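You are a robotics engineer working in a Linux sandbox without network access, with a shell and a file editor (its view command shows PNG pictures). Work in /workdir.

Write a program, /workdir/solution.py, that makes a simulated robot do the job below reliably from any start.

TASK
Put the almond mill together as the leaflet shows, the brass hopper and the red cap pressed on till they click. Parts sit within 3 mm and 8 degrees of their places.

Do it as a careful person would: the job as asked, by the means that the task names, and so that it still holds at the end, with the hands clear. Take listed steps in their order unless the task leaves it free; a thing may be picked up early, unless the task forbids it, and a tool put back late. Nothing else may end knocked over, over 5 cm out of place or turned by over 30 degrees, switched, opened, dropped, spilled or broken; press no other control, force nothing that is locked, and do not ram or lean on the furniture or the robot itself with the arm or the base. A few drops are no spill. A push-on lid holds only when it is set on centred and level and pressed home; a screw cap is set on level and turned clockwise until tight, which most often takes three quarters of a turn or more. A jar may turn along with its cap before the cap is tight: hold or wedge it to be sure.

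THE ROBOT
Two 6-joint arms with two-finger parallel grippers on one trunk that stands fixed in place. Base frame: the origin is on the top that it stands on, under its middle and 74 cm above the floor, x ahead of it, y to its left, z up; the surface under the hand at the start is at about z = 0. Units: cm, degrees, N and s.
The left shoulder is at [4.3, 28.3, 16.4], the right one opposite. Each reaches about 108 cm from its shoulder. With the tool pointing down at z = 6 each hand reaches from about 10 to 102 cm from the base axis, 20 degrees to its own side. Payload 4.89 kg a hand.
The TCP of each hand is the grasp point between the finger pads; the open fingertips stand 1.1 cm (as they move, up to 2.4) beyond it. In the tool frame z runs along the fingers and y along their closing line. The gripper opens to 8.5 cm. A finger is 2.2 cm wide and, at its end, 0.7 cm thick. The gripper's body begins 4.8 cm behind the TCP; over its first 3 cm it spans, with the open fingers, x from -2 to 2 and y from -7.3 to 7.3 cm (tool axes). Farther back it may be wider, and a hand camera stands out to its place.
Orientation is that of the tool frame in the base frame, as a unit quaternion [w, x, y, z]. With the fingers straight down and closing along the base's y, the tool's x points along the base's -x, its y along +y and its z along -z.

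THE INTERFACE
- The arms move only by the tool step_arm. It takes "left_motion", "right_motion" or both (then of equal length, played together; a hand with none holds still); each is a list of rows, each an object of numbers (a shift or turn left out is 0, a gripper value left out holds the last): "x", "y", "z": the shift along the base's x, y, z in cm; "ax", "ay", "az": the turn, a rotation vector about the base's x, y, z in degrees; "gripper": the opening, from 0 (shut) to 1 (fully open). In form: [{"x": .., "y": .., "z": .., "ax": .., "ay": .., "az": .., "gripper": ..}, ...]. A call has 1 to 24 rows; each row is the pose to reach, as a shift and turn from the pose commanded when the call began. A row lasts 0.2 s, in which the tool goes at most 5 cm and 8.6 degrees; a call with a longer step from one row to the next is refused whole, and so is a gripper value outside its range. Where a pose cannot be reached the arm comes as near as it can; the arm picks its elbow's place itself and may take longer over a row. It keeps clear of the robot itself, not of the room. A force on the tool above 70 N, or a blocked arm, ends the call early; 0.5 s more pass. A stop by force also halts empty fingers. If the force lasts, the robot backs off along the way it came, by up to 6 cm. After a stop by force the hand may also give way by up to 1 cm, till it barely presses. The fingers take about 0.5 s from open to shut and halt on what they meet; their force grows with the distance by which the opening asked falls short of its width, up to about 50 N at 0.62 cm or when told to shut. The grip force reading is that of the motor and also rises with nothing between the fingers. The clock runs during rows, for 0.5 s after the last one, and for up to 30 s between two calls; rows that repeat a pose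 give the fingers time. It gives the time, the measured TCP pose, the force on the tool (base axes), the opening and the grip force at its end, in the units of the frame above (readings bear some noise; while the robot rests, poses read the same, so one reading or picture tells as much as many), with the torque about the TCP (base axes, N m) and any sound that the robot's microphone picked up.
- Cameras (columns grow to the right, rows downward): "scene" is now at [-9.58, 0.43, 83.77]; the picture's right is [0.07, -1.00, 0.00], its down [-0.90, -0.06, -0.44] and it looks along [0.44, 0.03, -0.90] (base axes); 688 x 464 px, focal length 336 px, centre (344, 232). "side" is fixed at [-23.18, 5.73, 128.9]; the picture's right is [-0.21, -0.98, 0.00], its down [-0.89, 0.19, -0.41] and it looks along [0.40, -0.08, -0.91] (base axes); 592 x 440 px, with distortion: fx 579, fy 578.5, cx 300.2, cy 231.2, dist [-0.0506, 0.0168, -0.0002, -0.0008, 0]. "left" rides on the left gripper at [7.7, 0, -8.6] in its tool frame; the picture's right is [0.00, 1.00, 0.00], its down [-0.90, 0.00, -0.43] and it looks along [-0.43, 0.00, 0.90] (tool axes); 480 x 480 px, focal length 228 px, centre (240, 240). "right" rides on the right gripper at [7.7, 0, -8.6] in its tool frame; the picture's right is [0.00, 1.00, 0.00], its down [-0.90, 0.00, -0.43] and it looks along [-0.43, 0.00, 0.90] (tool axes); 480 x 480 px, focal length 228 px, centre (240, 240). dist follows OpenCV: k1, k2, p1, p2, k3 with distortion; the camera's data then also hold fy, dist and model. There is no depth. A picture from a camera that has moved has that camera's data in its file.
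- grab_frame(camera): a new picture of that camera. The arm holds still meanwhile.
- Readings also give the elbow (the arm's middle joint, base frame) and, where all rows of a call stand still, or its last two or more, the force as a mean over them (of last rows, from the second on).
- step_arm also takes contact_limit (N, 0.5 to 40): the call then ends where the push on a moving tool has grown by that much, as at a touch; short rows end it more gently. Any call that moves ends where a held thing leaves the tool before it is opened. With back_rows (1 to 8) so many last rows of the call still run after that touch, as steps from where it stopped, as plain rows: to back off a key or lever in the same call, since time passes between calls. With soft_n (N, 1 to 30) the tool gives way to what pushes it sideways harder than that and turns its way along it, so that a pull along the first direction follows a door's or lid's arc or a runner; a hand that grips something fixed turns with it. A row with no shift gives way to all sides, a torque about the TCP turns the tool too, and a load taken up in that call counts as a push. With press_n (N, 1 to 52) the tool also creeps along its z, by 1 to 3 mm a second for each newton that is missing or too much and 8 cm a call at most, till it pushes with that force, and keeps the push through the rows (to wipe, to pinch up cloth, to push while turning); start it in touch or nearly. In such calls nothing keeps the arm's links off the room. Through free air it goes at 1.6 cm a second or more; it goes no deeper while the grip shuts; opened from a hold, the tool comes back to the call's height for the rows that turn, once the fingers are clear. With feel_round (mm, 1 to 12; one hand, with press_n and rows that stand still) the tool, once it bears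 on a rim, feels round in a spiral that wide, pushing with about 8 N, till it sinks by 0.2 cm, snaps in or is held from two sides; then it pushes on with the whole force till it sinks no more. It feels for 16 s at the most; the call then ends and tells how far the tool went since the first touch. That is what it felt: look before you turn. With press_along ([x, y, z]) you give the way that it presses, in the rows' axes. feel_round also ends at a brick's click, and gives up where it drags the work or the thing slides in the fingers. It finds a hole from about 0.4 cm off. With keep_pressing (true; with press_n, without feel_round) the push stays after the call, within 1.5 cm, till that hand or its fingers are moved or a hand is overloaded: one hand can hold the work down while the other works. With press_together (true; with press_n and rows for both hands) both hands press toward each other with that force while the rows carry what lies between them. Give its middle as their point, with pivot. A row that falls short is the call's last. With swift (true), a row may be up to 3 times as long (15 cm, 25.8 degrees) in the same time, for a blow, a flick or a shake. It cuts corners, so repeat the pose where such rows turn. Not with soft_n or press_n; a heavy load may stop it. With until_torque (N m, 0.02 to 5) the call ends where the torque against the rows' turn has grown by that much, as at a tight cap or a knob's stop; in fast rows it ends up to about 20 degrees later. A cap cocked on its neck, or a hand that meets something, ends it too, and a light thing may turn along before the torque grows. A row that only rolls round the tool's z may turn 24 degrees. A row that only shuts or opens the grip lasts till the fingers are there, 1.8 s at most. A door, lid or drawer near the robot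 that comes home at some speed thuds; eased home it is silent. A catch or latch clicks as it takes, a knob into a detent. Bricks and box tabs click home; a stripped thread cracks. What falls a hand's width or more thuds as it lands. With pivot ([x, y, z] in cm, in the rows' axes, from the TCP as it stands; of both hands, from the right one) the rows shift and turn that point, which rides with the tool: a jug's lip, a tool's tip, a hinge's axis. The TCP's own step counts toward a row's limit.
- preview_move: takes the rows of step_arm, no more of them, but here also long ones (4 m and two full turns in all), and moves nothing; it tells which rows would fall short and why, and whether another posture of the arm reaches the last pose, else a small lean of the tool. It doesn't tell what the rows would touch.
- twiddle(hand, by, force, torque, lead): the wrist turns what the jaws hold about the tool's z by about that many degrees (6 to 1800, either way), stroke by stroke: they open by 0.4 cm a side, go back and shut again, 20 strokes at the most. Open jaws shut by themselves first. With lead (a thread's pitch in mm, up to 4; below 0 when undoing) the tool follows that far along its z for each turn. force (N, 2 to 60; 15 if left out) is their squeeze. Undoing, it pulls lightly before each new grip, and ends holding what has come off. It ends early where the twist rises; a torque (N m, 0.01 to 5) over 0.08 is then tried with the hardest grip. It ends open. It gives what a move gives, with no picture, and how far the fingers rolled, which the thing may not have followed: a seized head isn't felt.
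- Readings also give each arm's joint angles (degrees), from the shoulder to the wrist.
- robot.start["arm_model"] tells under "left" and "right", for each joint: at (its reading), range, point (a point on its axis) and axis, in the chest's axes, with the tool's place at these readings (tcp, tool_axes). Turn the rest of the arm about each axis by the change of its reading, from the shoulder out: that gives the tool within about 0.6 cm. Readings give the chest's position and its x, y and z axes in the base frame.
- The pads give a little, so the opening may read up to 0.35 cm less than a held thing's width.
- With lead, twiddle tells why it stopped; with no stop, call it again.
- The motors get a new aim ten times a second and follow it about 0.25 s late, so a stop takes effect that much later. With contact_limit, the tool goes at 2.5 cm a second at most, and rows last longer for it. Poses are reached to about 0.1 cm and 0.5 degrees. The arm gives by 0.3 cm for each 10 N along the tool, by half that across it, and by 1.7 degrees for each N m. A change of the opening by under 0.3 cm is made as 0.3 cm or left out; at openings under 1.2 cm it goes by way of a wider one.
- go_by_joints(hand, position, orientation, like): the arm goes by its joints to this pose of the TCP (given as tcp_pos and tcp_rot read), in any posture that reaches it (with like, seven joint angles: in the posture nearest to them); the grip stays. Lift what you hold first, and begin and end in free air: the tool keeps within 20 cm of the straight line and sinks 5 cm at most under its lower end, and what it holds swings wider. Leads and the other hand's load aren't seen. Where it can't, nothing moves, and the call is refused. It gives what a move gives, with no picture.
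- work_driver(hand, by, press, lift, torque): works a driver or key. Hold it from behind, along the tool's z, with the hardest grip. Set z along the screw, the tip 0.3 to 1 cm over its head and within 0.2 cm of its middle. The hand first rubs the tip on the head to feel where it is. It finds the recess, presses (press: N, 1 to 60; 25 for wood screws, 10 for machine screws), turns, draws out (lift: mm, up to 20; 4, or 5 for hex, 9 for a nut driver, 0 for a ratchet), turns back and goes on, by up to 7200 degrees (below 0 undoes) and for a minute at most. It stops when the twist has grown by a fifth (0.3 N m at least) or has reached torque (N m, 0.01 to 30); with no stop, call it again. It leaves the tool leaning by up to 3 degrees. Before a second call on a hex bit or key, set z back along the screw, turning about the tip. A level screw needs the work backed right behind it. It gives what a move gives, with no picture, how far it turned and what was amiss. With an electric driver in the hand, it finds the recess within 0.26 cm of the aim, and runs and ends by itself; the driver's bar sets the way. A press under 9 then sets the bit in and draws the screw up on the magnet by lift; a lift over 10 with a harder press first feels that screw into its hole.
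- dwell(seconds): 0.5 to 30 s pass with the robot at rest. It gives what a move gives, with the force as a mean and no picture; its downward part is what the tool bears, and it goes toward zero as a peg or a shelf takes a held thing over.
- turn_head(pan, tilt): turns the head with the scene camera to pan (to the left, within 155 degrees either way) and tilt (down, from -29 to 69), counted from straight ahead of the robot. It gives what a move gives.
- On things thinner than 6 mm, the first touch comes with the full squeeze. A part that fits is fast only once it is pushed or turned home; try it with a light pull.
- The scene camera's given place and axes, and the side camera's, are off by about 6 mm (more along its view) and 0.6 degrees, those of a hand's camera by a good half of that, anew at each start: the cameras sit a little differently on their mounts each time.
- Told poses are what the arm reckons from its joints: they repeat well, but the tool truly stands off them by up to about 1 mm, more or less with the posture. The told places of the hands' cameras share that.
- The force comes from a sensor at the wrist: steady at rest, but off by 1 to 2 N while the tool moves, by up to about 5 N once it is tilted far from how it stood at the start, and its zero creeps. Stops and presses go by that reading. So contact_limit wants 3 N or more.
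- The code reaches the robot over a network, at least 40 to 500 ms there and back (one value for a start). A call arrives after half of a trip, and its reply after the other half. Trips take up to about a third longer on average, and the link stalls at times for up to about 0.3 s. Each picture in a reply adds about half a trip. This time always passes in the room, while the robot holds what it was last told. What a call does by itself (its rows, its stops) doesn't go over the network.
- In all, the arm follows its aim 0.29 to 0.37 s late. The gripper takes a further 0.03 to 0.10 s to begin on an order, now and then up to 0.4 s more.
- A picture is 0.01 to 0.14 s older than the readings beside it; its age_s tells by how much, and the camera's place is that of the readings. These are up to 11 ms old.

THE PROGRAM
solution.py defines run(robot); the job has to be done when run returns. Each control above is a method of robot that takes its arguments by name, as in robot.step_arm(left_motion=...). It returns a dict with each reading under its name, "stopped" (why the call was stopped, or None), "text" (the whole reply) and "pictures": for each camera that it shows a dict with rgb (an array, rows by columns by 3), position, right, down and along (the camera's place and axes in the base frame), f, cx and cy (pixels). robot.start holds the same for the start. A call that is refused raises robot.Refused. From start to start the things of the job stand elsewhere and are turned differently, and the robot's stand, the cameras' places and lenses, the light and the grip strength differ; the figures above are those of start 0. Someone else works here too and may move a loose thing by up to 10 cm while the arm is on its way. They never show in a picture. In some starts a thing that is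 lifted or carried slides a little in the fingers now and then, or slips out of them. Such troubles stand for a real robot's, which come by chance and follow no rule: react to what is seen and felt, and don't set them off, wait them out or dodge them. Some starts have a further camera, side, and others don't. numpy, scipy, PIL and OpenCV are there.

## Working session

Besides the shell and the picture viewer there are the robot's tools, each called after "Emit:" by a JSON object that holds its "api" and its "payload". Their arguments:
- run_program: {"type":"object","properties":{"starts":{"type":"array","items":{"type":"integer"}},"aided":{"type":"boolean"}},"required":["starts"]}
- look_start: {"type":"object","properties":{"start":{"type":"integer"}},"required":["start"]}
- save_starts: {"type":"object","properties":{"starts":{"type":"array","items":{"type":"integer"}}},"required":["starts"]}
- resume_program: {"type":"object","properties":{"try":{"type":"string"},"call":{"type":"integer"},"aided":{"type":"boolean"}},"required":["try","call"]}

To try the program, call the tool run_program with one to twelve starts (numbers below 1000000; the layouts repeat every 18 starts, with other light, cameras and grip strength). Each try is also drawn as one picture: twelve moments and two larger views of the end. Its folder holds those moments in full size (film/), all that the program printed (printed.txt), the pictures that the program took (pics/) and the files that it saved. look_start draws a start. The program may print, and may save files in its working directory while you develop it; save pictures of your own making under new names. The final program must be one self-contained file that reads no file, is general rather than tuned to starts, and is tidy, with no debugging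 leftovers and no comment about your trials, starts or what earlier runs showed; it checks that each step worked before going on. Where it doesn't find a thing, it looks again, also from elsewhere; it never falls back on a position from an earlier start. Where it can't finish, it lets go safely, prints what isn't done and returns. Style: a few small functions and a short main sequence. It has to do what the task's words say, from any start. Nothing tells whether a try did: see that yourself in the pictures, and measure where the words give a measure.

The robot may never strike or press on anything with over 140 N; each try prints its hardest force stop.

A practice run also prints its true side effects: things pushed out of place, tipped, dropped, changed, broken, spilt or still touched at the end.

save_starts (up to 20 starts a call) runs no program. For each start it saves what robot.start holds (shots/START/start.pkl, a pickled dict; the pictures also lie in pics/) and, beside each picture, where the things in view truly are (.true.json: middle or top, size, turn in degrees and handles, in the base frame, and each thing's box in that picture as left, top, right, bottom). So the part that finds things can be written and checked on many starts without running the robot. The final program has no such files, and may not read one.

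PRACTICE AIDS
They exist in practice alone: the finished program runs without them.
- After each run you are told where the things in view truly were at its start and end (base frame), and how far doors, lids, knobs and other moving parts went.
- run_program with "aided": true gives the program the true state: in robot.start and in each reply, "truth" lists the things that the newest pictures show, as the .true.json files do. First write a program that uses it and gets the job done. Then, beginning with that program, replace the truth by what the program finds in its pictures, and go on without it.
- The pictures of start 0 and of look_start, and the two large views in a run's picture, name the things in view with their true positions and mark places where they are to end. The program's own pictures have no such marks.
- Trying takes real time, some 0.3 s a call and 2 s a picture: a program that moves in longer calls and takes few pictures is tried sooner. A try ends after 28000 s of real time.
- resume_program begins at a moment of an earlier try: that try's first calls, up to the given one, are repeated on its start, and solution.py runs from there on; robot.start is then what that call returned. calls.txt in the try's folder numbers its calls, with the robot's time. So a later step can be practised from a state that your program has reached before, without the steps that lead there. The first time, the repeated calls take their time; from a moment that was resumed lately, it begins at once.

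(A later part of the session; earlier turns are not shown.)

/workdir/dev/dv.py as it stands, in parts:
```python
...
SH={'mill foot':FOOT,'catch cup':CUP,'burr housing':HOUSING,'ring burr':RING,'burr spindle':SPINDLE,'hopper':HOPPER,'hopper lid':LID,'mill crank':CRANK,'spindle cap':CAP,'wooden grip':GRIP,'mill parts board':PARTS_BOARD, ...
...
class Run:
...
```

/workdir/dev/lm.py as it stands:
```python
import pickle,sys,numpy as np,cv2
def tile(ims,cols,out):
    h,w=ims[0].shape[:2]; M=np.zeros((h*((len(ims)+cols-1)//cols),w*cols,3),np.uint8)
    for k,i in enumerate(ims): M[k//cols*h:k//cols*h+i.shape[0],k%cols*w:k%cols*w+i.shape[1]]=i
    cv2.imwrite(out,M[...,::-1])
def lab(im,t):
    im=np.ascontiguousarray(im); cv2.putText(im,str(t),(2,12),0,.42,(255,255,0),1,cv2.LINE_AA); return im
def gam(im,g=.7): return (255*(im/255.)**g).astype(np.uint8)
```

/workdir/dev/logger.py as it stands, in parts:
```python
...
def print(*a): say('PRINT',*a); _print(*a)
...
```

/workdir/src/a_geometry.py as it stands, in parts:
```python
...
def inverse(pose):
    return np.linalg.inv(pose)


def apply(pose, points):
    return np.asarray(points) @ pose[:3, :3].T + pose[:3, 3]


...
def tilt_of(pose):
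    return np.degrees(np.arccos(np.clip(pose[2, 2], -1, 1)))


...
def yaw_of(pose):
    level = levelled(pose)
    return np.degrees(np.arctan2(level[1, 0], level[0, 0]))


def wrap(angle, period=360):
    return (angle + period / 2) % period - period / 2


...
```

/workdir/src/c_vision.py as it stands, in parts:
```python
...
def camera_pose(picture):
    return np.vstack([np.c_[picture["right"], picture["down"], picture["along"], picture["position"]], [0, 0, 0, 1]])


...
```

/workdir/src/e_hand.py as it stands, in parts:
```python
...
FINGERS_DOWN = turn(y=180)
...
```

```bash
cd /workdir; grep -v preview runs/013_start7/notes.txt | cut -c1-200 | sed -n '/located hopper v/,$p'
```

```text
[131 228s] located hopper v42 sup 0.63 at [ 26.8 -18.9   4.1] err [0.02 0.14 0.  ] tilt 0/0
[134 231s] pregrasp hopper v43 sup 0.56 at [ 26.8 -18.9   4.1] err [ 0.03  0.13 -0.02] tilt 0/0 lean 0 yaw 15 tcp [ 0.   -0.    5.57] open 8.1
[136 236s] gripped w 5.67 F [0.2 0.5 0.8] 
[141 243s] held hopper v44 sup 0.65 ev 65/69 change [-0.11  0.09  0.04  0.15 -0.19  0.58]  err [ 0.16  0.17 -0.04] tilt 0/1
[143 245s] held hopper v45 sup 0.65 ev 64/64 change [-0.01  0.    0.01 -0.07  0.04  0.34]  err [ 0.09  0.16 -0.11] tilt 0/1
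[143 245s] tracked 0.62 burr housing v45 sup 0.65 at [30.2 -3.3  7.2] err [-0.04  0.06  0.01] tilt 0/0 dyaw 0
[146 258s] lowered 0 0 short 0.04 w 5.67 F [0.  0.5 1.7] touch
[147 261s] pressed 15 short -0.00 w 5.67 F [-0.5  0.3 13.6] 
[148 263s] EVENT  {'left_mean force': [-1.25, 0.87, 0.14], 'right_mean force': [-2.35, -1.02, 26.4], 'heard': 'snap', 'at': [30.08, -3.39, 12.72]}
[148 263s] pressed 30 short -0.16 w 5.64 F [-2.3 -0.8 27.8] 
[149 266s] pressed 50 short -1.00 w 5.64 F [-3.4 -3.5 49.2] 
[151 271s] PRINT hopper: the right arm fell short of its goal
[157 278s] located hopper v47 sup 0.63 at [30.2 -3.3 10.4] err [0.07 0.12 0.06] tilt 0/0
[157 278s] seated? hopper [-0.01  0.06  0.02 -0.02 -0.02  0.4 ]
[161 285s] located hopper lid v49 sup 0.71 at [ 37.  -35.7   2. ] err [0.   0.11 0.  ] tilt 0/0
[164 288s] pregrasp hopper lid v50 sup 0.64 at [ 37.  -35.7   2. ] err [0.01 0.11 0.02] tilt 0/0 lean 0 yaw 14 tcp [0.   0.   3.66] open 4.6
[166 292s] gripped w 2.2 F [1.  0.1 0.9] 
[170 297s] held hopper lid v51 sup 0.56 ev 32/36 change [-0.02  0.09  0.02  0.06 -0.45 -0.02]  err [0.04 0.15 0.01] tilt 0/0
[172 300s] held hopper lid v52 sup 0.57 ev 33/35 change [-0.01  0.    0.01  0.04 -0.17 -0.03]  err [0.05 0.23 0.01] tilt 0/1
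[172 300s] tracked 0.59 hopper v52 sup 0.67 at [30.1 -3.3 10.3] err [0.04 0.1  0.01] tilt 0/0
[174 307s] lowered 0 0 short -0.20 w 2.2 F [-0.7 -0.5  4.9] 
[181 316s] located hopper lid v54 sup 0.68 at [30.2 -3.3 13.8] err [-0.04  0.09  0.01] tilt 0/0
[181 316s] seated? hopper lid [ 0.   -0.01 -0.19 -0.   -0.   -6.74]
[185 323s] located mill crank v56 sup 0.65 at [ 26.  -29.9   3. ] err [0.02 0.09 0.21] tilt 3/0 dyaw -0
[188 328s] pregrasp mill crank v57 sup 0.64 at [ 26.  -29.9   2.8] err [0.02 0.06 0.  ] tilt 0/0 dyaw 0 lean 0 yaw 75 tcp [-0.   -0.    2.68] open 4.4
[190 332s] gripped w 2.01 F [0.1 0.  0.9] 
[195 340s] held mill crank v58 sup 0.51 ev 33/34 change [ 0.05  0.01  0.    0.23 -0.75  0.51]  err [-0.08  0.07  0.02] tilt 1/0 dyaw -1
[197 342s] held mill crank v59 sup 0.51 ev 34/35 change [ 0.01  0.11 -0.01  0.23 -0.77 -1.15]  err [-0.13  0.06  0.03] tilt 1/1 dyaw 1
[197 342s] tracked 0.64 burr spindle v59 sup 0.46 at [30.1 -3.3 11.4] err [-0.08  0.09 -0.  ] tilt 0/0 dyaw -12
[199 347s] lowered 0 0 short 1.16 w 2.01 F [ 0.  -0.2  1.1] touch
[201 351s] lowered 0.08 0 short 1.14 w 2.01 F [0.5 0.2 1.1] touch
[203 355s] lowered -0.08 0 short 1.15 w 2.01 F [ 0.1 -0.7  1.4] touch
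[205 358s] lowered 0 0.08 short 1.14 w 2.01 F [-0.2  0.2  0.8] touch
[207 362s] lowered 0 -0.08 short 1.16 w 2.01 F [0.  0.3 1.4] touch
[209 366s] lowered 0.16 0 short 1.15 w 2.01 F [-0.3  0.1  0.8] touch
[211 370s] lowered -0.16 0 short 1.13 w 2.01 F [ 0.1 -0.3  0.5] touch
[211 370s] PRINT mill crank: it does not go in
[216 381s] put down w 2.01 F [-0.2  0.1  0.6] touch
[222 389s] located mill crank v61 sup 0.68 at [ 26.5 -17.8   2.7] err [0.04 0.15 0.24] tilt 5/6 dyaw -0
[225 392s] pregrasp mill crank v62 sup 0.59 at [ 26.5 -17.8   2.7] err [0.04 0.15 0.19] tilt 5/6 dyaw -0 lean 0 yaw 15 tcp [-0.   -0.    2.68] open 4.4
[227 397s] gripped w 2.01 F [ 0.8  0.3 -0.1] 
[232 404s] held mill crank v63 sup 0.59 ev 37/39 change [ 0.03  0.1  -0.01  0.03 -1.76 -0.17]  err [-0.13  0.01  0.  ] tilt 2/3 dyaw -0
[234 406s] held mill crank v64 sup 0.56 ev 32/39 change [-0.   -0.03 -0.01 -0.03  0.15  0.43]  err [-0.05  0.03  0.12] tilt 0/2 dyaw -1
[234 406s] tracked 0.66 burr spindle v64 sup 0.00 at [30.2 -3.3 11.4] err [-0.04  0.09  0.03] tilt 0/0 dyaw -11
[236 411s] lowered 0 0 short 1.12 w 2.01 F [0.2 0.  0.9] touch
[238 415s] lowered 0.08 0 short 1.10 w 2.01 F [0.  0.8 1. ] touch
[240 419s] lowered -0.08 0 short 1.11 w 2.01 F [-0.3 -0.8  1.3] touch
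[242 423s] lowered 0 0.08 short 1.11 w 2.01 F [ 0.4 -0.3  0.8] touch
[244 427s] lowered 0 -0.08 short 1.11 w 2.01 F [ 0.8 -0.4  1.1] touch
[246 430s] lowered 0.16 0 short 1.11 w 2.01 F [0.8 0.2 1.1] touch
[248 434s] lowered -0.16 0 short 1.14 w 2.01 F [-0.5 -0.6  0.6] touch
[248 434s] PRINT mill crank: it does not go in
[253 446s] put down w 2.01 F [0.5 0.5 0.8] touch
[259 454s] located mill crank v66 sup 0.63 at [ 26.6 -18.    2.7] err [-0.02  0.16  0.23] tilt 4/6 dyaw 0
[262 457s] pregrasp mill crank v67 sup 0.58 at [ 26.6 -18.    2.7] err [-0.03  0.16  0.22] tilt 3/6 dyaw 0 lean 0 yaw 15 tcp [0.   0.   2.68] open 4.4
[264 462s] gripped w 2.01 F [0.2 0.5 0.7] 
[269 470s] held mill crank v68 sup 0.52 ev 35/38 change [-0.07  0.17 -0.01 -0.12 -2.73 -0.74]  err [-0.07  0.01 -0.02] tilt 3/3 dyaw 1
[271 473s] held mill crank v69 sup 0.59 ev 44/46 change [ 0.02 -0.08 -0.02 -0.4  -1.91  0.59]  err [-0.1   0.06  0.04] tilt 2/3 dyaw -1
[271 473s] tracked 0.62 burr spindle v69 sup 0.43 at [30.2 -3.3 11.4] err [ 0.07  0.08 -0.01] tilt 0/0 dyaw -9
[273 478s] lowered 0 0 short 1.15 w 2.01 F [ 0.2 -0.5  0.8] touch
[275 481s] lowered 0.08 0 short 1.13 w 2.01 F [-0.7  0.2  0.9] touch
[277 485s] lowered -0.08 0 short 1.13 w 2.01 F [-0.1 -0.5  0.9] touch
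[279 489s] lowered 0 0.08 short 1.14 w 2.01 F [0.3 0.  1.7] touch
[281 493s] lowered 0 -0.08 short 1.17 w 2.01 F [-0.5 -0.7  1. ] touch
[283 497s] lowered 0.16 0 short 1.13 w 2.01 F [ 0.  -0.1  1.6] touch
[285 501s] lowered -0.16 0 short 1.15 w 2.01 F [-0.1 -1.2  1. ] touch
[285 501s] PRINT mill crank: it does not go in
[290 512s] put down w 2.01 F [1.  0.1 1.5] touch
[296 520s] located mill crank v71 sup 0.66 at [ 26.6 -18.2   2.7] err [0.01 0.09 0.21] tilt 3/6 dyaw -0
[299 523s] pregrasp mill crank v72 sup 0.60 at [ 26.6 -18.2   2.7] err [0.01 0.09 0.19] tilt 4/6 dyaw -0 lean 0 yaw 1 tcp [0.   0.   2.68] open 4.4
[301 528s] gripped w 2.01 F [-0.2  0.3 -0.1] 
[306 536s] held mill crank v73 sup 0.51 ev 33/35 change [-0.02  0.17 -0.01  0.12 -2.07 -0.45]  err [-0.09  0.06  0.07] tilt 2/3 dyaw -1
[308 538s] held mill crank v74 sup 0.53 ev 34/38 change [ 0.02 -0.09 -0.01  0.32  0.38  0.53]  err [-0.09  0.03  0.01] tilt 1/3 dyaw -1
[308 538s] tracked 0.62 burr spindle v74 sup 0.44 at [30.2 -3.3 11.4] err [0.07 0.11 0.02] tilt 0/0 dyaw -8
[310 543s] lowered 0 0 short 1.12 w 2.01 F [-0.2 -0.2  0.6] touch
[312 547s] lowered 0.08 0 short 1.11 w 2.01 F [0.6 0.1 0.9] touch
[314 551s] lowered -0.08 0 short 1.11 w 2.01 F [-0.3 -0.2 -1. ] touch
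[316 556s] lowered 0 0.08 short 0.09 w 2.01 F [ 0.5 -0.2  0.5] touch
[322 565s] located mill crank v76 sup 0.63 at [29.4 -7.  16.4] err [ 0.02  0.11 -0.03] tilt 3/5 dyaw 0
[322 565s] seated? mill crank [-0.01 -0.07 -0.08  2.23 -1.79  1.54]
[326 572s] located spindle cap v78 sup 0.64 at [ 27.3 -37.1   1.8] err [ 0.02  0.1  -0.05] tilt 0/0
[329 575s] pregrasp spindle cap v79 sup 0.53 at [ 27.3 -37.1   1.7] err [ 0.03  0.11 -0.05] tilt 0/0 lean 10 yaw 5 tcp [0.35 0.   2.71] open 4.2
[331 579s] gripped w 1.8 F [0.3 0.2 1.1] 
[335 584s] held spindle cap v80 sup 0.58 ev 16/21 change [-0.41  0.09  0.53  0.07 -0.48  0.22]  err [ 0.35  0.22 -0.52] tilt 0/0
[337 587s] held spindle cap v81 sup 0.62 ev 16/22 change [ 0.36  0.01 -0.37 -0.01  1.68 -0.01]  err [ 0.02  0.16 -0.1 ] tilt 2/1
[337 587s] tracked 0.60 burr spindle v81 sup 0.35 at [30.3 -3.3 11.4] err [ 0.16  0.16 -0.01] tilt 0/1 dyaw -2
[339 592s] lowered 0 0 short 0.13 w 1.8 F [ 0.3 -0.1  1.8] touch
[340 595s] EVENT  {'left_mean force': [-0.85, 0.85, 0.18], 'right_mean force': [-0.16, 0.45, 13.34], 'heard': 'snap', 'at': [30.48, -3.36, 18.88]}
[340 595s] pressed 15 short 0.00 w 1.77 F [-0.7  1.  13.5] 
[341 598s] pressed 30 short -0.04 w 1.8 F [-0.2  0.9 29.8] 
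[342 600s] pressed 50 short -0.49 w 1.77 F [ 1.5  0.7 50.9] 
[344 605s] PRINT spindle cap: the right arm fell short of its goal
[350 612s] located spindle cap v83 sup 0.50 at [30.1 -3.3 16.7] err [ 0.01  0.25 -0.21] tilt 4/1
[350 612s] seated? spindle cap [-0.03  0.09 -0.21  2.95 -2.29  5.14]
[354 619s] located wooden grip v85 sup 0.69 at [ 40.9 -29.    2.9] err [0.01 0.05 0.11] tilt 8/0
[357 622s] pregrasp wooden grip v86 sup 0.62 at [ 40.9 -28.9   2.9] err [0.05 0.16 0.14] tilt 3/0 lean 0 yaw 13 tcp [-0.   0.   3.7] open 5.0
[359 627s] gripped w 2.57 F [0.6 0.6 0.6] 
[363 632s] held wooden grip v87 sup 0.80 ev 33/34 change [-0.05  0.1   0.01  0.05 -4.31  0.06]  err [-0.04 -0.01  0.14] tilt 7/5
[365 634s] held wooden grip v88 sup 0.82 ev 34/35 change [-0.02  0.    0.    0.   -0.87  0.03]  err [-0.07  0.04  0.15] tilt 4/2
[365 634s] tracked 0.56 mill crank v88 sup 0.61 at [29.2 -7.  16.5] err [0.03 0.13 0.  ] tilt 3/3 dyaw -0
[367 639s] EVENT stopped in row 5 (right hand): the force on the tool changed by as muc {'heard': 'pop', 'at': [28.45, -10.62, 21.79]}
[367 639s] lowered 0 0 short 2.44 w 2.57 F [-0.1 -0.8  0.6] touch
[368 640s] EVENT  {'heard': 'snap', 'at': [28.46, -10.61, 22.17]}
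[369 642s] lowered 0.08 0 short 2.27 w 2.57 F [ 0.6  0.3 -0.3] touch
[371 645s] EVENT stopped in row 5 (right hand): the force on the tool changed by as muc {'heard': 'pop', 'at': [28.51, -10.56, 21.59]}
[371 645s] lowered -0.08 0 short 2.24 w 2.57 F [ 0.2 -0.2  0. ] touch
[372 646s] EVENT  {'heard': 'snap', 'at': [28.49, -10.46, 22.24]}
[373 648s] EVENT stopped in row 5 (right hand): the force on the tool changed by as muc {'heard': 'pop', 'at': [28.49, -10.52, 21.72]}
[373 648s] lowered 0 0.08 short 2.37 w 2.57 F [ 0.2 -0.1  0. ] touch
[374 649s] EVENT  {'heard': 'snap', 'at': [28.46, -10.63, 22.2]}
[375 653s] lowered 0 -0.08 short 0.05 w 2.57 F [-0.2 -0.2  3.2] 
[381 660s] located wooden grip v90 sup 0.71 at [ 28.3 -10.5  17.4] err [ 0.01  0.18 -0.08] tilt 5/3
[381 660s] seated? wooden grip [-0.15  0.1  -0.04  3.19  1.11  6.78]
[382 665s] real 900 in calls 806
```

View /workdir/runs/013_start7/film.png

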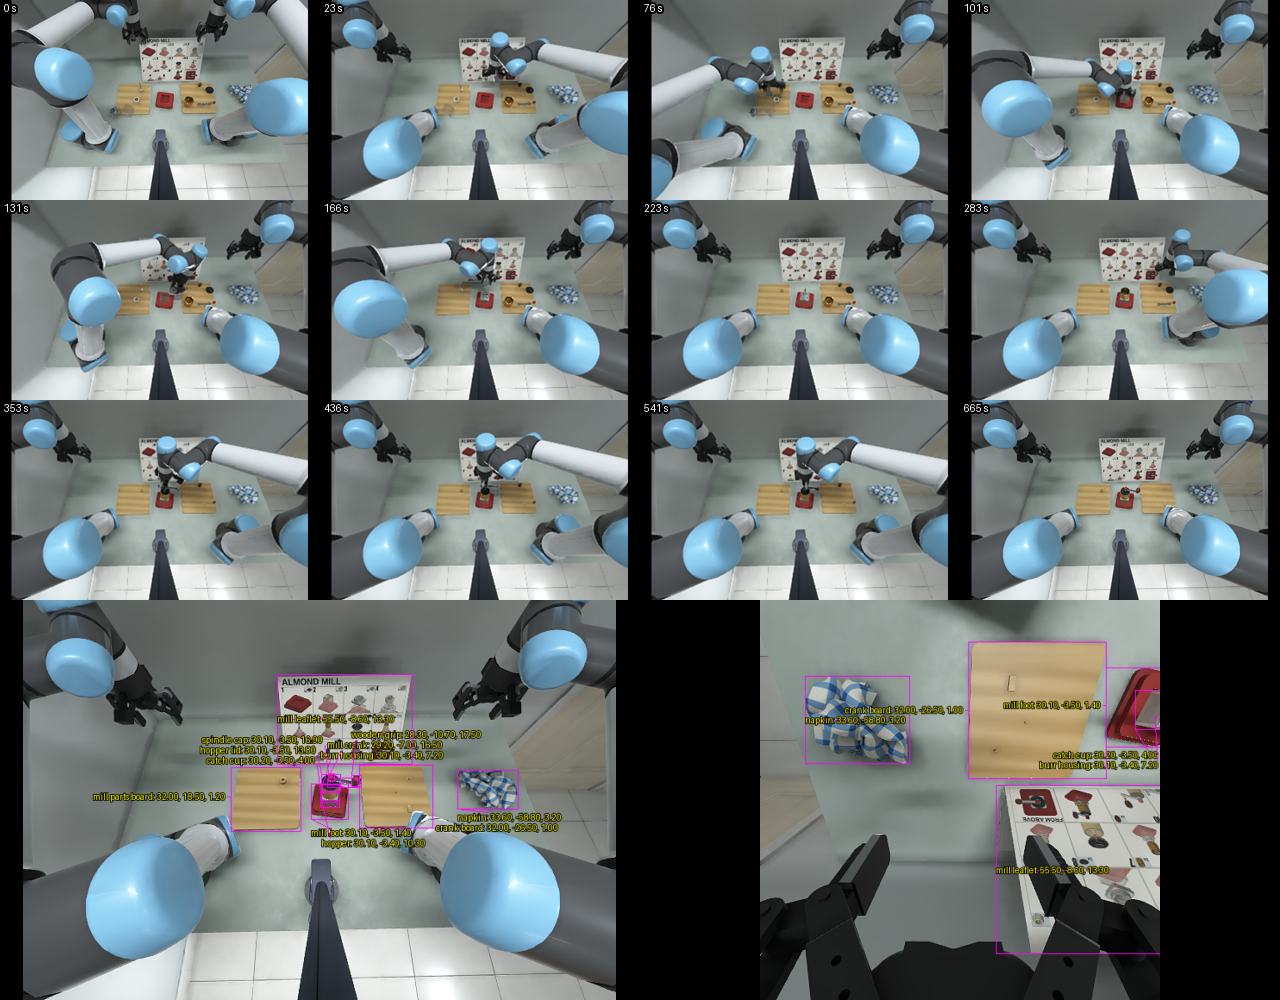

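```bash
cd /workdir; for s in 108 1000 5; do echo == $s; grep -E "lowered|pressed|EVENT|PRINT|tracked .* (burr spindle|mill crank)|held (wooden|spindle cap)|located wooden" runs/013_start$s/notes.txt | sed "s/'left_mean force[^]]*], //; s/stopped in row.*muc//" | cut -c1-150 | grep -v "pressed 50"; done
```

```text
== 108
[46 94s] lowered 0 0 short -0.05 w 5.79 F [ 0.3 -0.1  0.3] touch
[59 108s] PRINT burr housing: it is no longer there
[93 154s] lowered 0 0 short 0.59 w 4.96 F [ 0.  -1.2  1. ] touch
[95 157s] lowered 0.08 0 short 0.58 w 4.96 F [ 0.3 -0.7 -0.1] touch
[97 160s] lowered -0.08 0 short 0.47 w 4.96 F [ 0.7 -0.2 -2.1] touch
[99 163s] lowered 0 0.08 short -0.20 w 4.96 F [ 0. -1. -1.] 
[124 198s] lowered 0 0 short 0.06 w 3.68 F [-0.4  0.4  0.4] touch
[148 232s] lowered 0 0 short -0.05 w 0.99 F [-0.8 -0.2  0.5] touch
[173 275s] lowered 0 0 short 0.09 w 5.73 F [ 0.1 -0.3  0.3] touch
[174 278s] pressed 15 short 0.03 w 5.73 F [-0.7 -1.2 13.5] 
[175 280s] pressed 30 short -0.99 w 5.73 F [-1.5 -2.9 28.2] 
[178 287s] PRINT hopper: the right arm fell short of its goal
[203 323s] lowered 0 0 short -0.02 w 2.21 F [0.1 0.1 0. ] touch
[226 355s] tracked 0.65 burr spindle v68 sup 0.42 at [26.7  6.4 11.6] err [-0.09  0.01  0.21] tilt 0/0 dyaw 3
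[228 360s] lowered 0 0 short -0.06 w 1.98 F [-0.4  1.3  0. ] touch
[248 390s] held spindle cap v74 sup 0.65 ev 20/21 change [-0.04 -0.04  0.01 -0.   -0.39 -0.02]  err [ 0.11 -0.08 -0.  ] tilt 0/0
[250 392s] held spindle cap v75 sup 0.69 ev 22/23 change [-0.01  0.    0.01  0.01 -0.28 -0.01]  err [ 0.08 -0.01 -0.  ] tilt 0/1
[250 392s] tracked 0.71 burr spindle v75 sup 0.49 at [26.7  6.4 11.7] err [ 0.05 -0.05  0.27] tilt 0/1 dyaw 0
[252 397s] lowered 0 0 short -0.20 w 1.76 F [ 0.2 -0.1  2.3] 
[253 399s] EVENT  {'right_mean force': [0.08, -0.81, 13.43], 'heard': 'snap', 'at': [26.81, 6.49, 18.85]}
[253 399s] pressed 15 short -0.17 w 1.76 F [ 0.5 -0.7 14.3] 
[254 402s] pressed 30 short -0.19 w 1.76 F [-0.4 -1.6 30.3] 
[257 408s] PRINT spindle cap: the right arm fell short of its goal
[268 424s] located wooden grip v79 sup 0.76 at [ 25.7 -18.9   2.8] err [-0.01 -0.03  0.  ] tilt 0/0
[277 435s] held wooden grip v81 sup 0.71 ev 31/38 change [-0.04 -0.03 -0.02  0.01  2.16  0.06]  err [ 0.15 -0.06 -0.08] tilt 4/4
[279 438s] held wooden grip v82 sup 0.88 ev 32/40 change [ 0.18 -0.   -0.37  0.03 -5.25  0.03]  err [-0.24 -0.14  0.36] tilt 7/4
[279 438s] tracked 0.66 mill crank v82 sup 0.60 at [27.3  2.8 16.5] err [ 0.1  -0.14 -0.19] tilt 3/1 dyaw 0
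[281 442s] lowered 0 0 short 2.62 w 2.56 F [-0.4  0.2 -0.8] touch
[283 446s] lowered 0.08 0 short 0.52 w 2.56 F [ 0.7 -1.   0.9] touch
[285 451s] lowered -0.08 0 short 0.50 w 2.56 F [ 0.2 -0.6  1.4] touch
[287 455s] lowered 0 0.08 short 0.59 w 2.56 F [ 0.2 -0.4  0.3] touch
[289 460s] lowered 0 -0.08 short 0.48 w 2.56 F [ 0.6 -0.4  1.1] touch
[291 465s] lowered 0.16 0 short 0.51 w 2.56 F [-0.4 -1.2  1.1] touch
[293 470s] lowered -0.16 0 short 0.48 w 2.56 F [ 0.  -0.7  1.1] touch
[293 470s] PRINT wooden grip: it does not go in
[305 488s] located wooden grip v84 sup 0.81 at [ 32.  -10.1   2.9] err [-0.09 -0.24  0.11] tilt 12/0
[317 504s] held wooden grip v86 sup 0.72 ev 16/27 change [-0.27  0.04 -0.14 -0.38 -9.91 -1.1 ]  err [-0.09 -0.03  0.14] tilt 11/13
[319 506s] held wooden grip v87 sup 0.71 ev 26/26 change [-0.01  0.   -0.   -0.25 -0.21 -0.82]  err [-0.05 -0.03  0.22] tilt 4/8
[319 506s] tracked 0.67 mill crank v87 sup 0.61 at [27.5  2.7 16.6] err [ 0.12 -0.09 -0.12] tilt 3/1 dyaw 1
[321 510s] lowered 0 0 short 2.65 w 2.56 F [ 0.2 -1.2 -0.3] touch
[323 513s] lowered 0.08 0 short 2.49 w 2.56 F [ 0.1 -0.1 -0.8] touch
[325 516s] lowered -0.08 0 short 2.45 w 2.56 F [0.3 0.3 0. ] touch
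[327 518s] lowered 0 0.08 short 2.61 w 2.56 F [ 0.6 -0.8  0.5] touch
[329 523s] lowered 0 -0.08 short 0.16 w 2.56 F [ 0.7 -1.1  1.4] touch
[335 530s] located wooden grip v89 sup 0.78 at [28.3 -0.9 17.7] err [ 0.   -0.12  0.07] tilt 0/3
== 1000
[48 106s] lowered 0 0 short -0.20 w 5.8 F [3.1 0.4 1.8] 
[71 142s] lowered 0 0 short -0.03 w 4.99 F [0.2 0.3 0.6] touch
[98 183s] lowered 0 0 short 0.06 w 3.67 F [ 0.1 -0.3  0.9] touch
[123 223s] lowered 0 0 short 0.05 w 1.0 F [0.  0.2 0.5] touch
[148 270s] lowered 0 0 short 0.06 w 5.71 F [-0.6 -0.3  0.6] touch
[149 273s] pressed 15 short 0.04 w 5.71 F [-0.5 -1.2 13.7] 
[150 276s] pressed 30 short -0.98 w 5.69 F [-2.3 -3.2 29.9] 
[153 283s] PRINT hopper: the right arm fell short of its goal
[177 323s] lowered 0 0 short 0.18 w 2.16 F [-0.8 -0.6  0.2] touch
[191 342s] PRINT mill crank: it is no longer there
[209 370s] tracked 0.64 burr spindle v62 sup 0.50 at [41.4  0.2 11.6] err [-0.06 -0.13  0.24] tilt 0/0 dyaw 5
[211 376s] lowered 0 0 short -0.09 w 1.99 F [-0.6 -0.6  0.1] touch
[235 414s] held spindle cap v68 sup 0.61 ev 16/20 change [-0.04  0.04  0.01  0.01 -0.97 -0.02]  err [-0.05 -0.06 -0.06] tilt 1/0
[237 417s] held spindle cap v69 sup 0.62 ev 17/21 change [-0.01 -0.    0.01 -0.01 -0.56  0.01]  err [-0.02 -0.   -0.03] tilt 1/1
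[237 417s] tracked 0.66 burr spindle v69 sup 0.43 at [41.5  0.2 11.8] err [-0.04 -0.1   0.36] tilt 0/1 dyaw -1
[239 422s] lowered 0 0 short -0.20 w 1.8 F [ 0.  -0.5  0.3] 
[240 424s] pressed 15 short -0.23 w 1.8 F [-1.1 -0.6 15.2] 
[241 427s] EVENT  {'right_mean force': [-2.2, -1.19, 27.14], 'heard': 'snap', 'at': [41.52, 0.24, 18.61]}
[241 427s] pressed 30 short -0.47 w 1.8 F [-2.5 -1.3 27.9] 
[243 432s] EVENT  {'right_mean force': [-0.88, -0.66, 0.16], 'heard': 'snap, pop', 'at': [41.61, 0.18, 18.61]}
[244 434s] PRINT spindle cap: the right arm fell short of its goal
[255 450s] located wooden grip v73 sup 0.84 at [ 35.7 -14.9   2.8] err [-0.03  0.02 -0.  ] tilt 0/0
[265 466s] held wooden grip v75 sup 0.69 ev 26/29 change [-0.    0.06 -0.01  0.06  0.12 -0.03]  err [-0.04  0.   -0.05] tilt 6/6
[267 468s] held wooden grip v76 sup 0.73 ev 29/33 change [ 0.   -0.   -0.01 -0.05  0.57 -0.01]  err [0.02 0.1  0.04] tilt 6/6
[267 468s] tracked 0.68 mill crank v76 sup 0.65 at [41.4 -3.5 16.4] err [-0.03 -0.05  0.02] tilt 6/6 dyaw -0
[269 475s] lowered 0 0 short 0.05 w 2.56 F [-0.6 -1.  -0.3] 
[275 482s] located wooden grip v78 sup 0.78 at [41.2 -7.2 17.2] err [-0.06  0.07 -0.01] tilt 7/6
== 5
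[48 101s] lowered 0 0 short 0.75 w 5.8 F [ 1.1  0.1 -0.7] touch
[50 104s] lowered 0.08 0 short 1.22 w 5.8 F [1.4 0.5 0.5] touch
[52 108s] lowered -0.08 0 short -0.00 w 5.8 F [0.4 1.  1.8] touch
[77 143s] lowered 0 0 short -0.20 w 5.0 F [-0.7  0.2  3. ] 
[101 176s] lowered 0 0 short 0.05 w 3.69 F [0.  0.3 0.9] touch
[126 212s] lowered 0 0 short -0.09 w 1.0 F [0.7 0.2 0.9] touch
[153 259s] lowered 0 0 short 0.07 w 5.72 F [0.7 0.2 0.8] touch
[154 262s] pressed 15 short 0.01 w 5.72 F [ 0.5 -0.6 13.9] 
[155 264s] EVENT  {'right_mean force': [-0.27, -1.88, 22.65], 'heard': 'snap', 'at': [43.0, 3.08, 11.93]}
[155 264s] pressed 30 short -1.00 w 5.72 F [-0.6 -2.4 26.1] 
[158 272s] PRINT hopper: the right arm fell short of its goal
[183 309s] lowered 0 0 short 0.16 w 2.16 F [-0.5  0.   0.5] touch
[206 344s] tracked 0.69 burr spindle v59 sup 0.52 at [43.   3.1 11.6] err [-0.09  0.01  0.19] tilt 0/0 dyaw -0
[208 350s] lowered 0 0 short -0.09 w 2.0 F [-0.7 -0.2  1.2] touch
[221 369s] PRINT spindle cap: it is no longer there
[249 408s] held spindle cap v74 sup 0.64 ev 16/22 change [-0.22  0.06  0.34  0.11 -0.94  0.  ]  err [ 0.14  0.17 -0.25] tilt 1/0
[251 410s] held spindle cap v75 sup 0.60 ev 18/19 change [ 0.01  0.01 -0.    0.01  0.48 -0.  ]  err [ 0.11  0.07 -0.21] tilt 0/0
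[251 410s] tracked 0.68 burr spindle v75 sup 0.50 at [43.   3.1 11.6] err [-0.13 -0.    0.21] tilt 0/1 dyaw 0
[253 415s] lowered 0 0 short 0.26 w 1.8 F [-1.1 -0.4  1.2] touch
[254 417s] pressed 15 short 0.22 w 1.8 F [-1.5  0.4 15.2] 
[255 420s] pressed 30 short -0.59 w 1.76 F [-3.3 -1.  25.4] 
[258 427s] PRINT spindle cap: the right arm fell short of its goal
[268 440s] located wooden grip v79 sup 0.78 at [ 36.5 -17.4   2.9] err [-0.15 -0.05  0.12] tilt 11/0
[278 454s] held wooden grip v81 sup 0.76 ev 32/34 change [-0.06  0.08 -0.    0.07 -2.22  0.01]  err [-0.12  0.05  0.03] tilt 7/7
[280 456s] held wooden grip v82 sup 0.73 ev 29/32 change [-0.02 -0.01 -0.01 -0.   -0.96 -0.02]  err [-0.1   0.15  0.13] tilt 6/5
[280 456s] tracked 0.62 mill crank v82 sup 0.65 at [41.9 -0.4 16.5] err [-0.16  0.02  0.07] tilt 6/6 dyaw -0
[282 461s] lowered 0 0 short 1.82 w 2.56 F [-0.1 -0.1 -0.2] touch
[284 465s] lowered 0.08 0 short 0.05 w 2.56 F [-0.2  0.4 -0.4] 
[290 472s] located wooden grip v84 sup 0.80 at [40.8 -3.9 17.2] err [-0.1   0.1   0.04] tilt 6/6
```

```bash
cd /workdir; cat > dev/sl.py <<'EOF'
# true in-hand offsets at 'held' notes against the hold assumed at the grasp
from dv import *
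for key in sys.argv[1:]:
  for path in sorted(glob.glob(f'/workdir/runs/{key}*/log.pkl')):
    R=Run(path.split('/')[-2]); first=False; out=[]
    for n in R.L[0].get('notes',[]):
        if n[0]=='pregrasp': first=True
        if n[0]=='held':
            if first: h0=n[4]; first=False; last=None
            l=R.L[n[1][0]]; t=[t for t in l['truth'] or [] if t['name']==n[3]]
            if not t: continue
            tool=camera_pose(l['pic'])@inverse(R.hands[l['side']].told_mount)
            d=apply(inverse(tool),t[0]['centre'])-apply(h0,SH[n[3]].middle)
            if abs(d).max()>.22 and (last is None or abs(d-last).max()>.1): out.append(f"{n[3]} v{n[1][0]} {d} tilt {tilt_of(tool@h0):.0f}/{t[0]['tilt']} dyaw {wrap(yaw_of(tool@h0)-t[0]['yaw'],SH[n[3]].period or 1):.0f} lean {tilt_of(tool@FINGERS_DOWN):.0f}")
            last=d
    print(path.split('/')[-2],*out,sep='\n   ')
EOF
./py sl.py 009 012 013
```

```text
009_start10
009_start1000
009_start108
009_start7
012_start10
   catch cup v19 [ 0.12 -0.06  0.81] tilt 0/1 dyaw -0 lean 0
012_start1000
012_start108
012_start7
013_start1000
013_start108
013_start5
013_start7
   burr housing v23 [ 0.   -0.12  0.33] tilt 1/1 dyaw -1 lean 20
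   mill crank v69 [0.22 0.05 0.29] tilt 2/3 dyaw -1 lean 2
```

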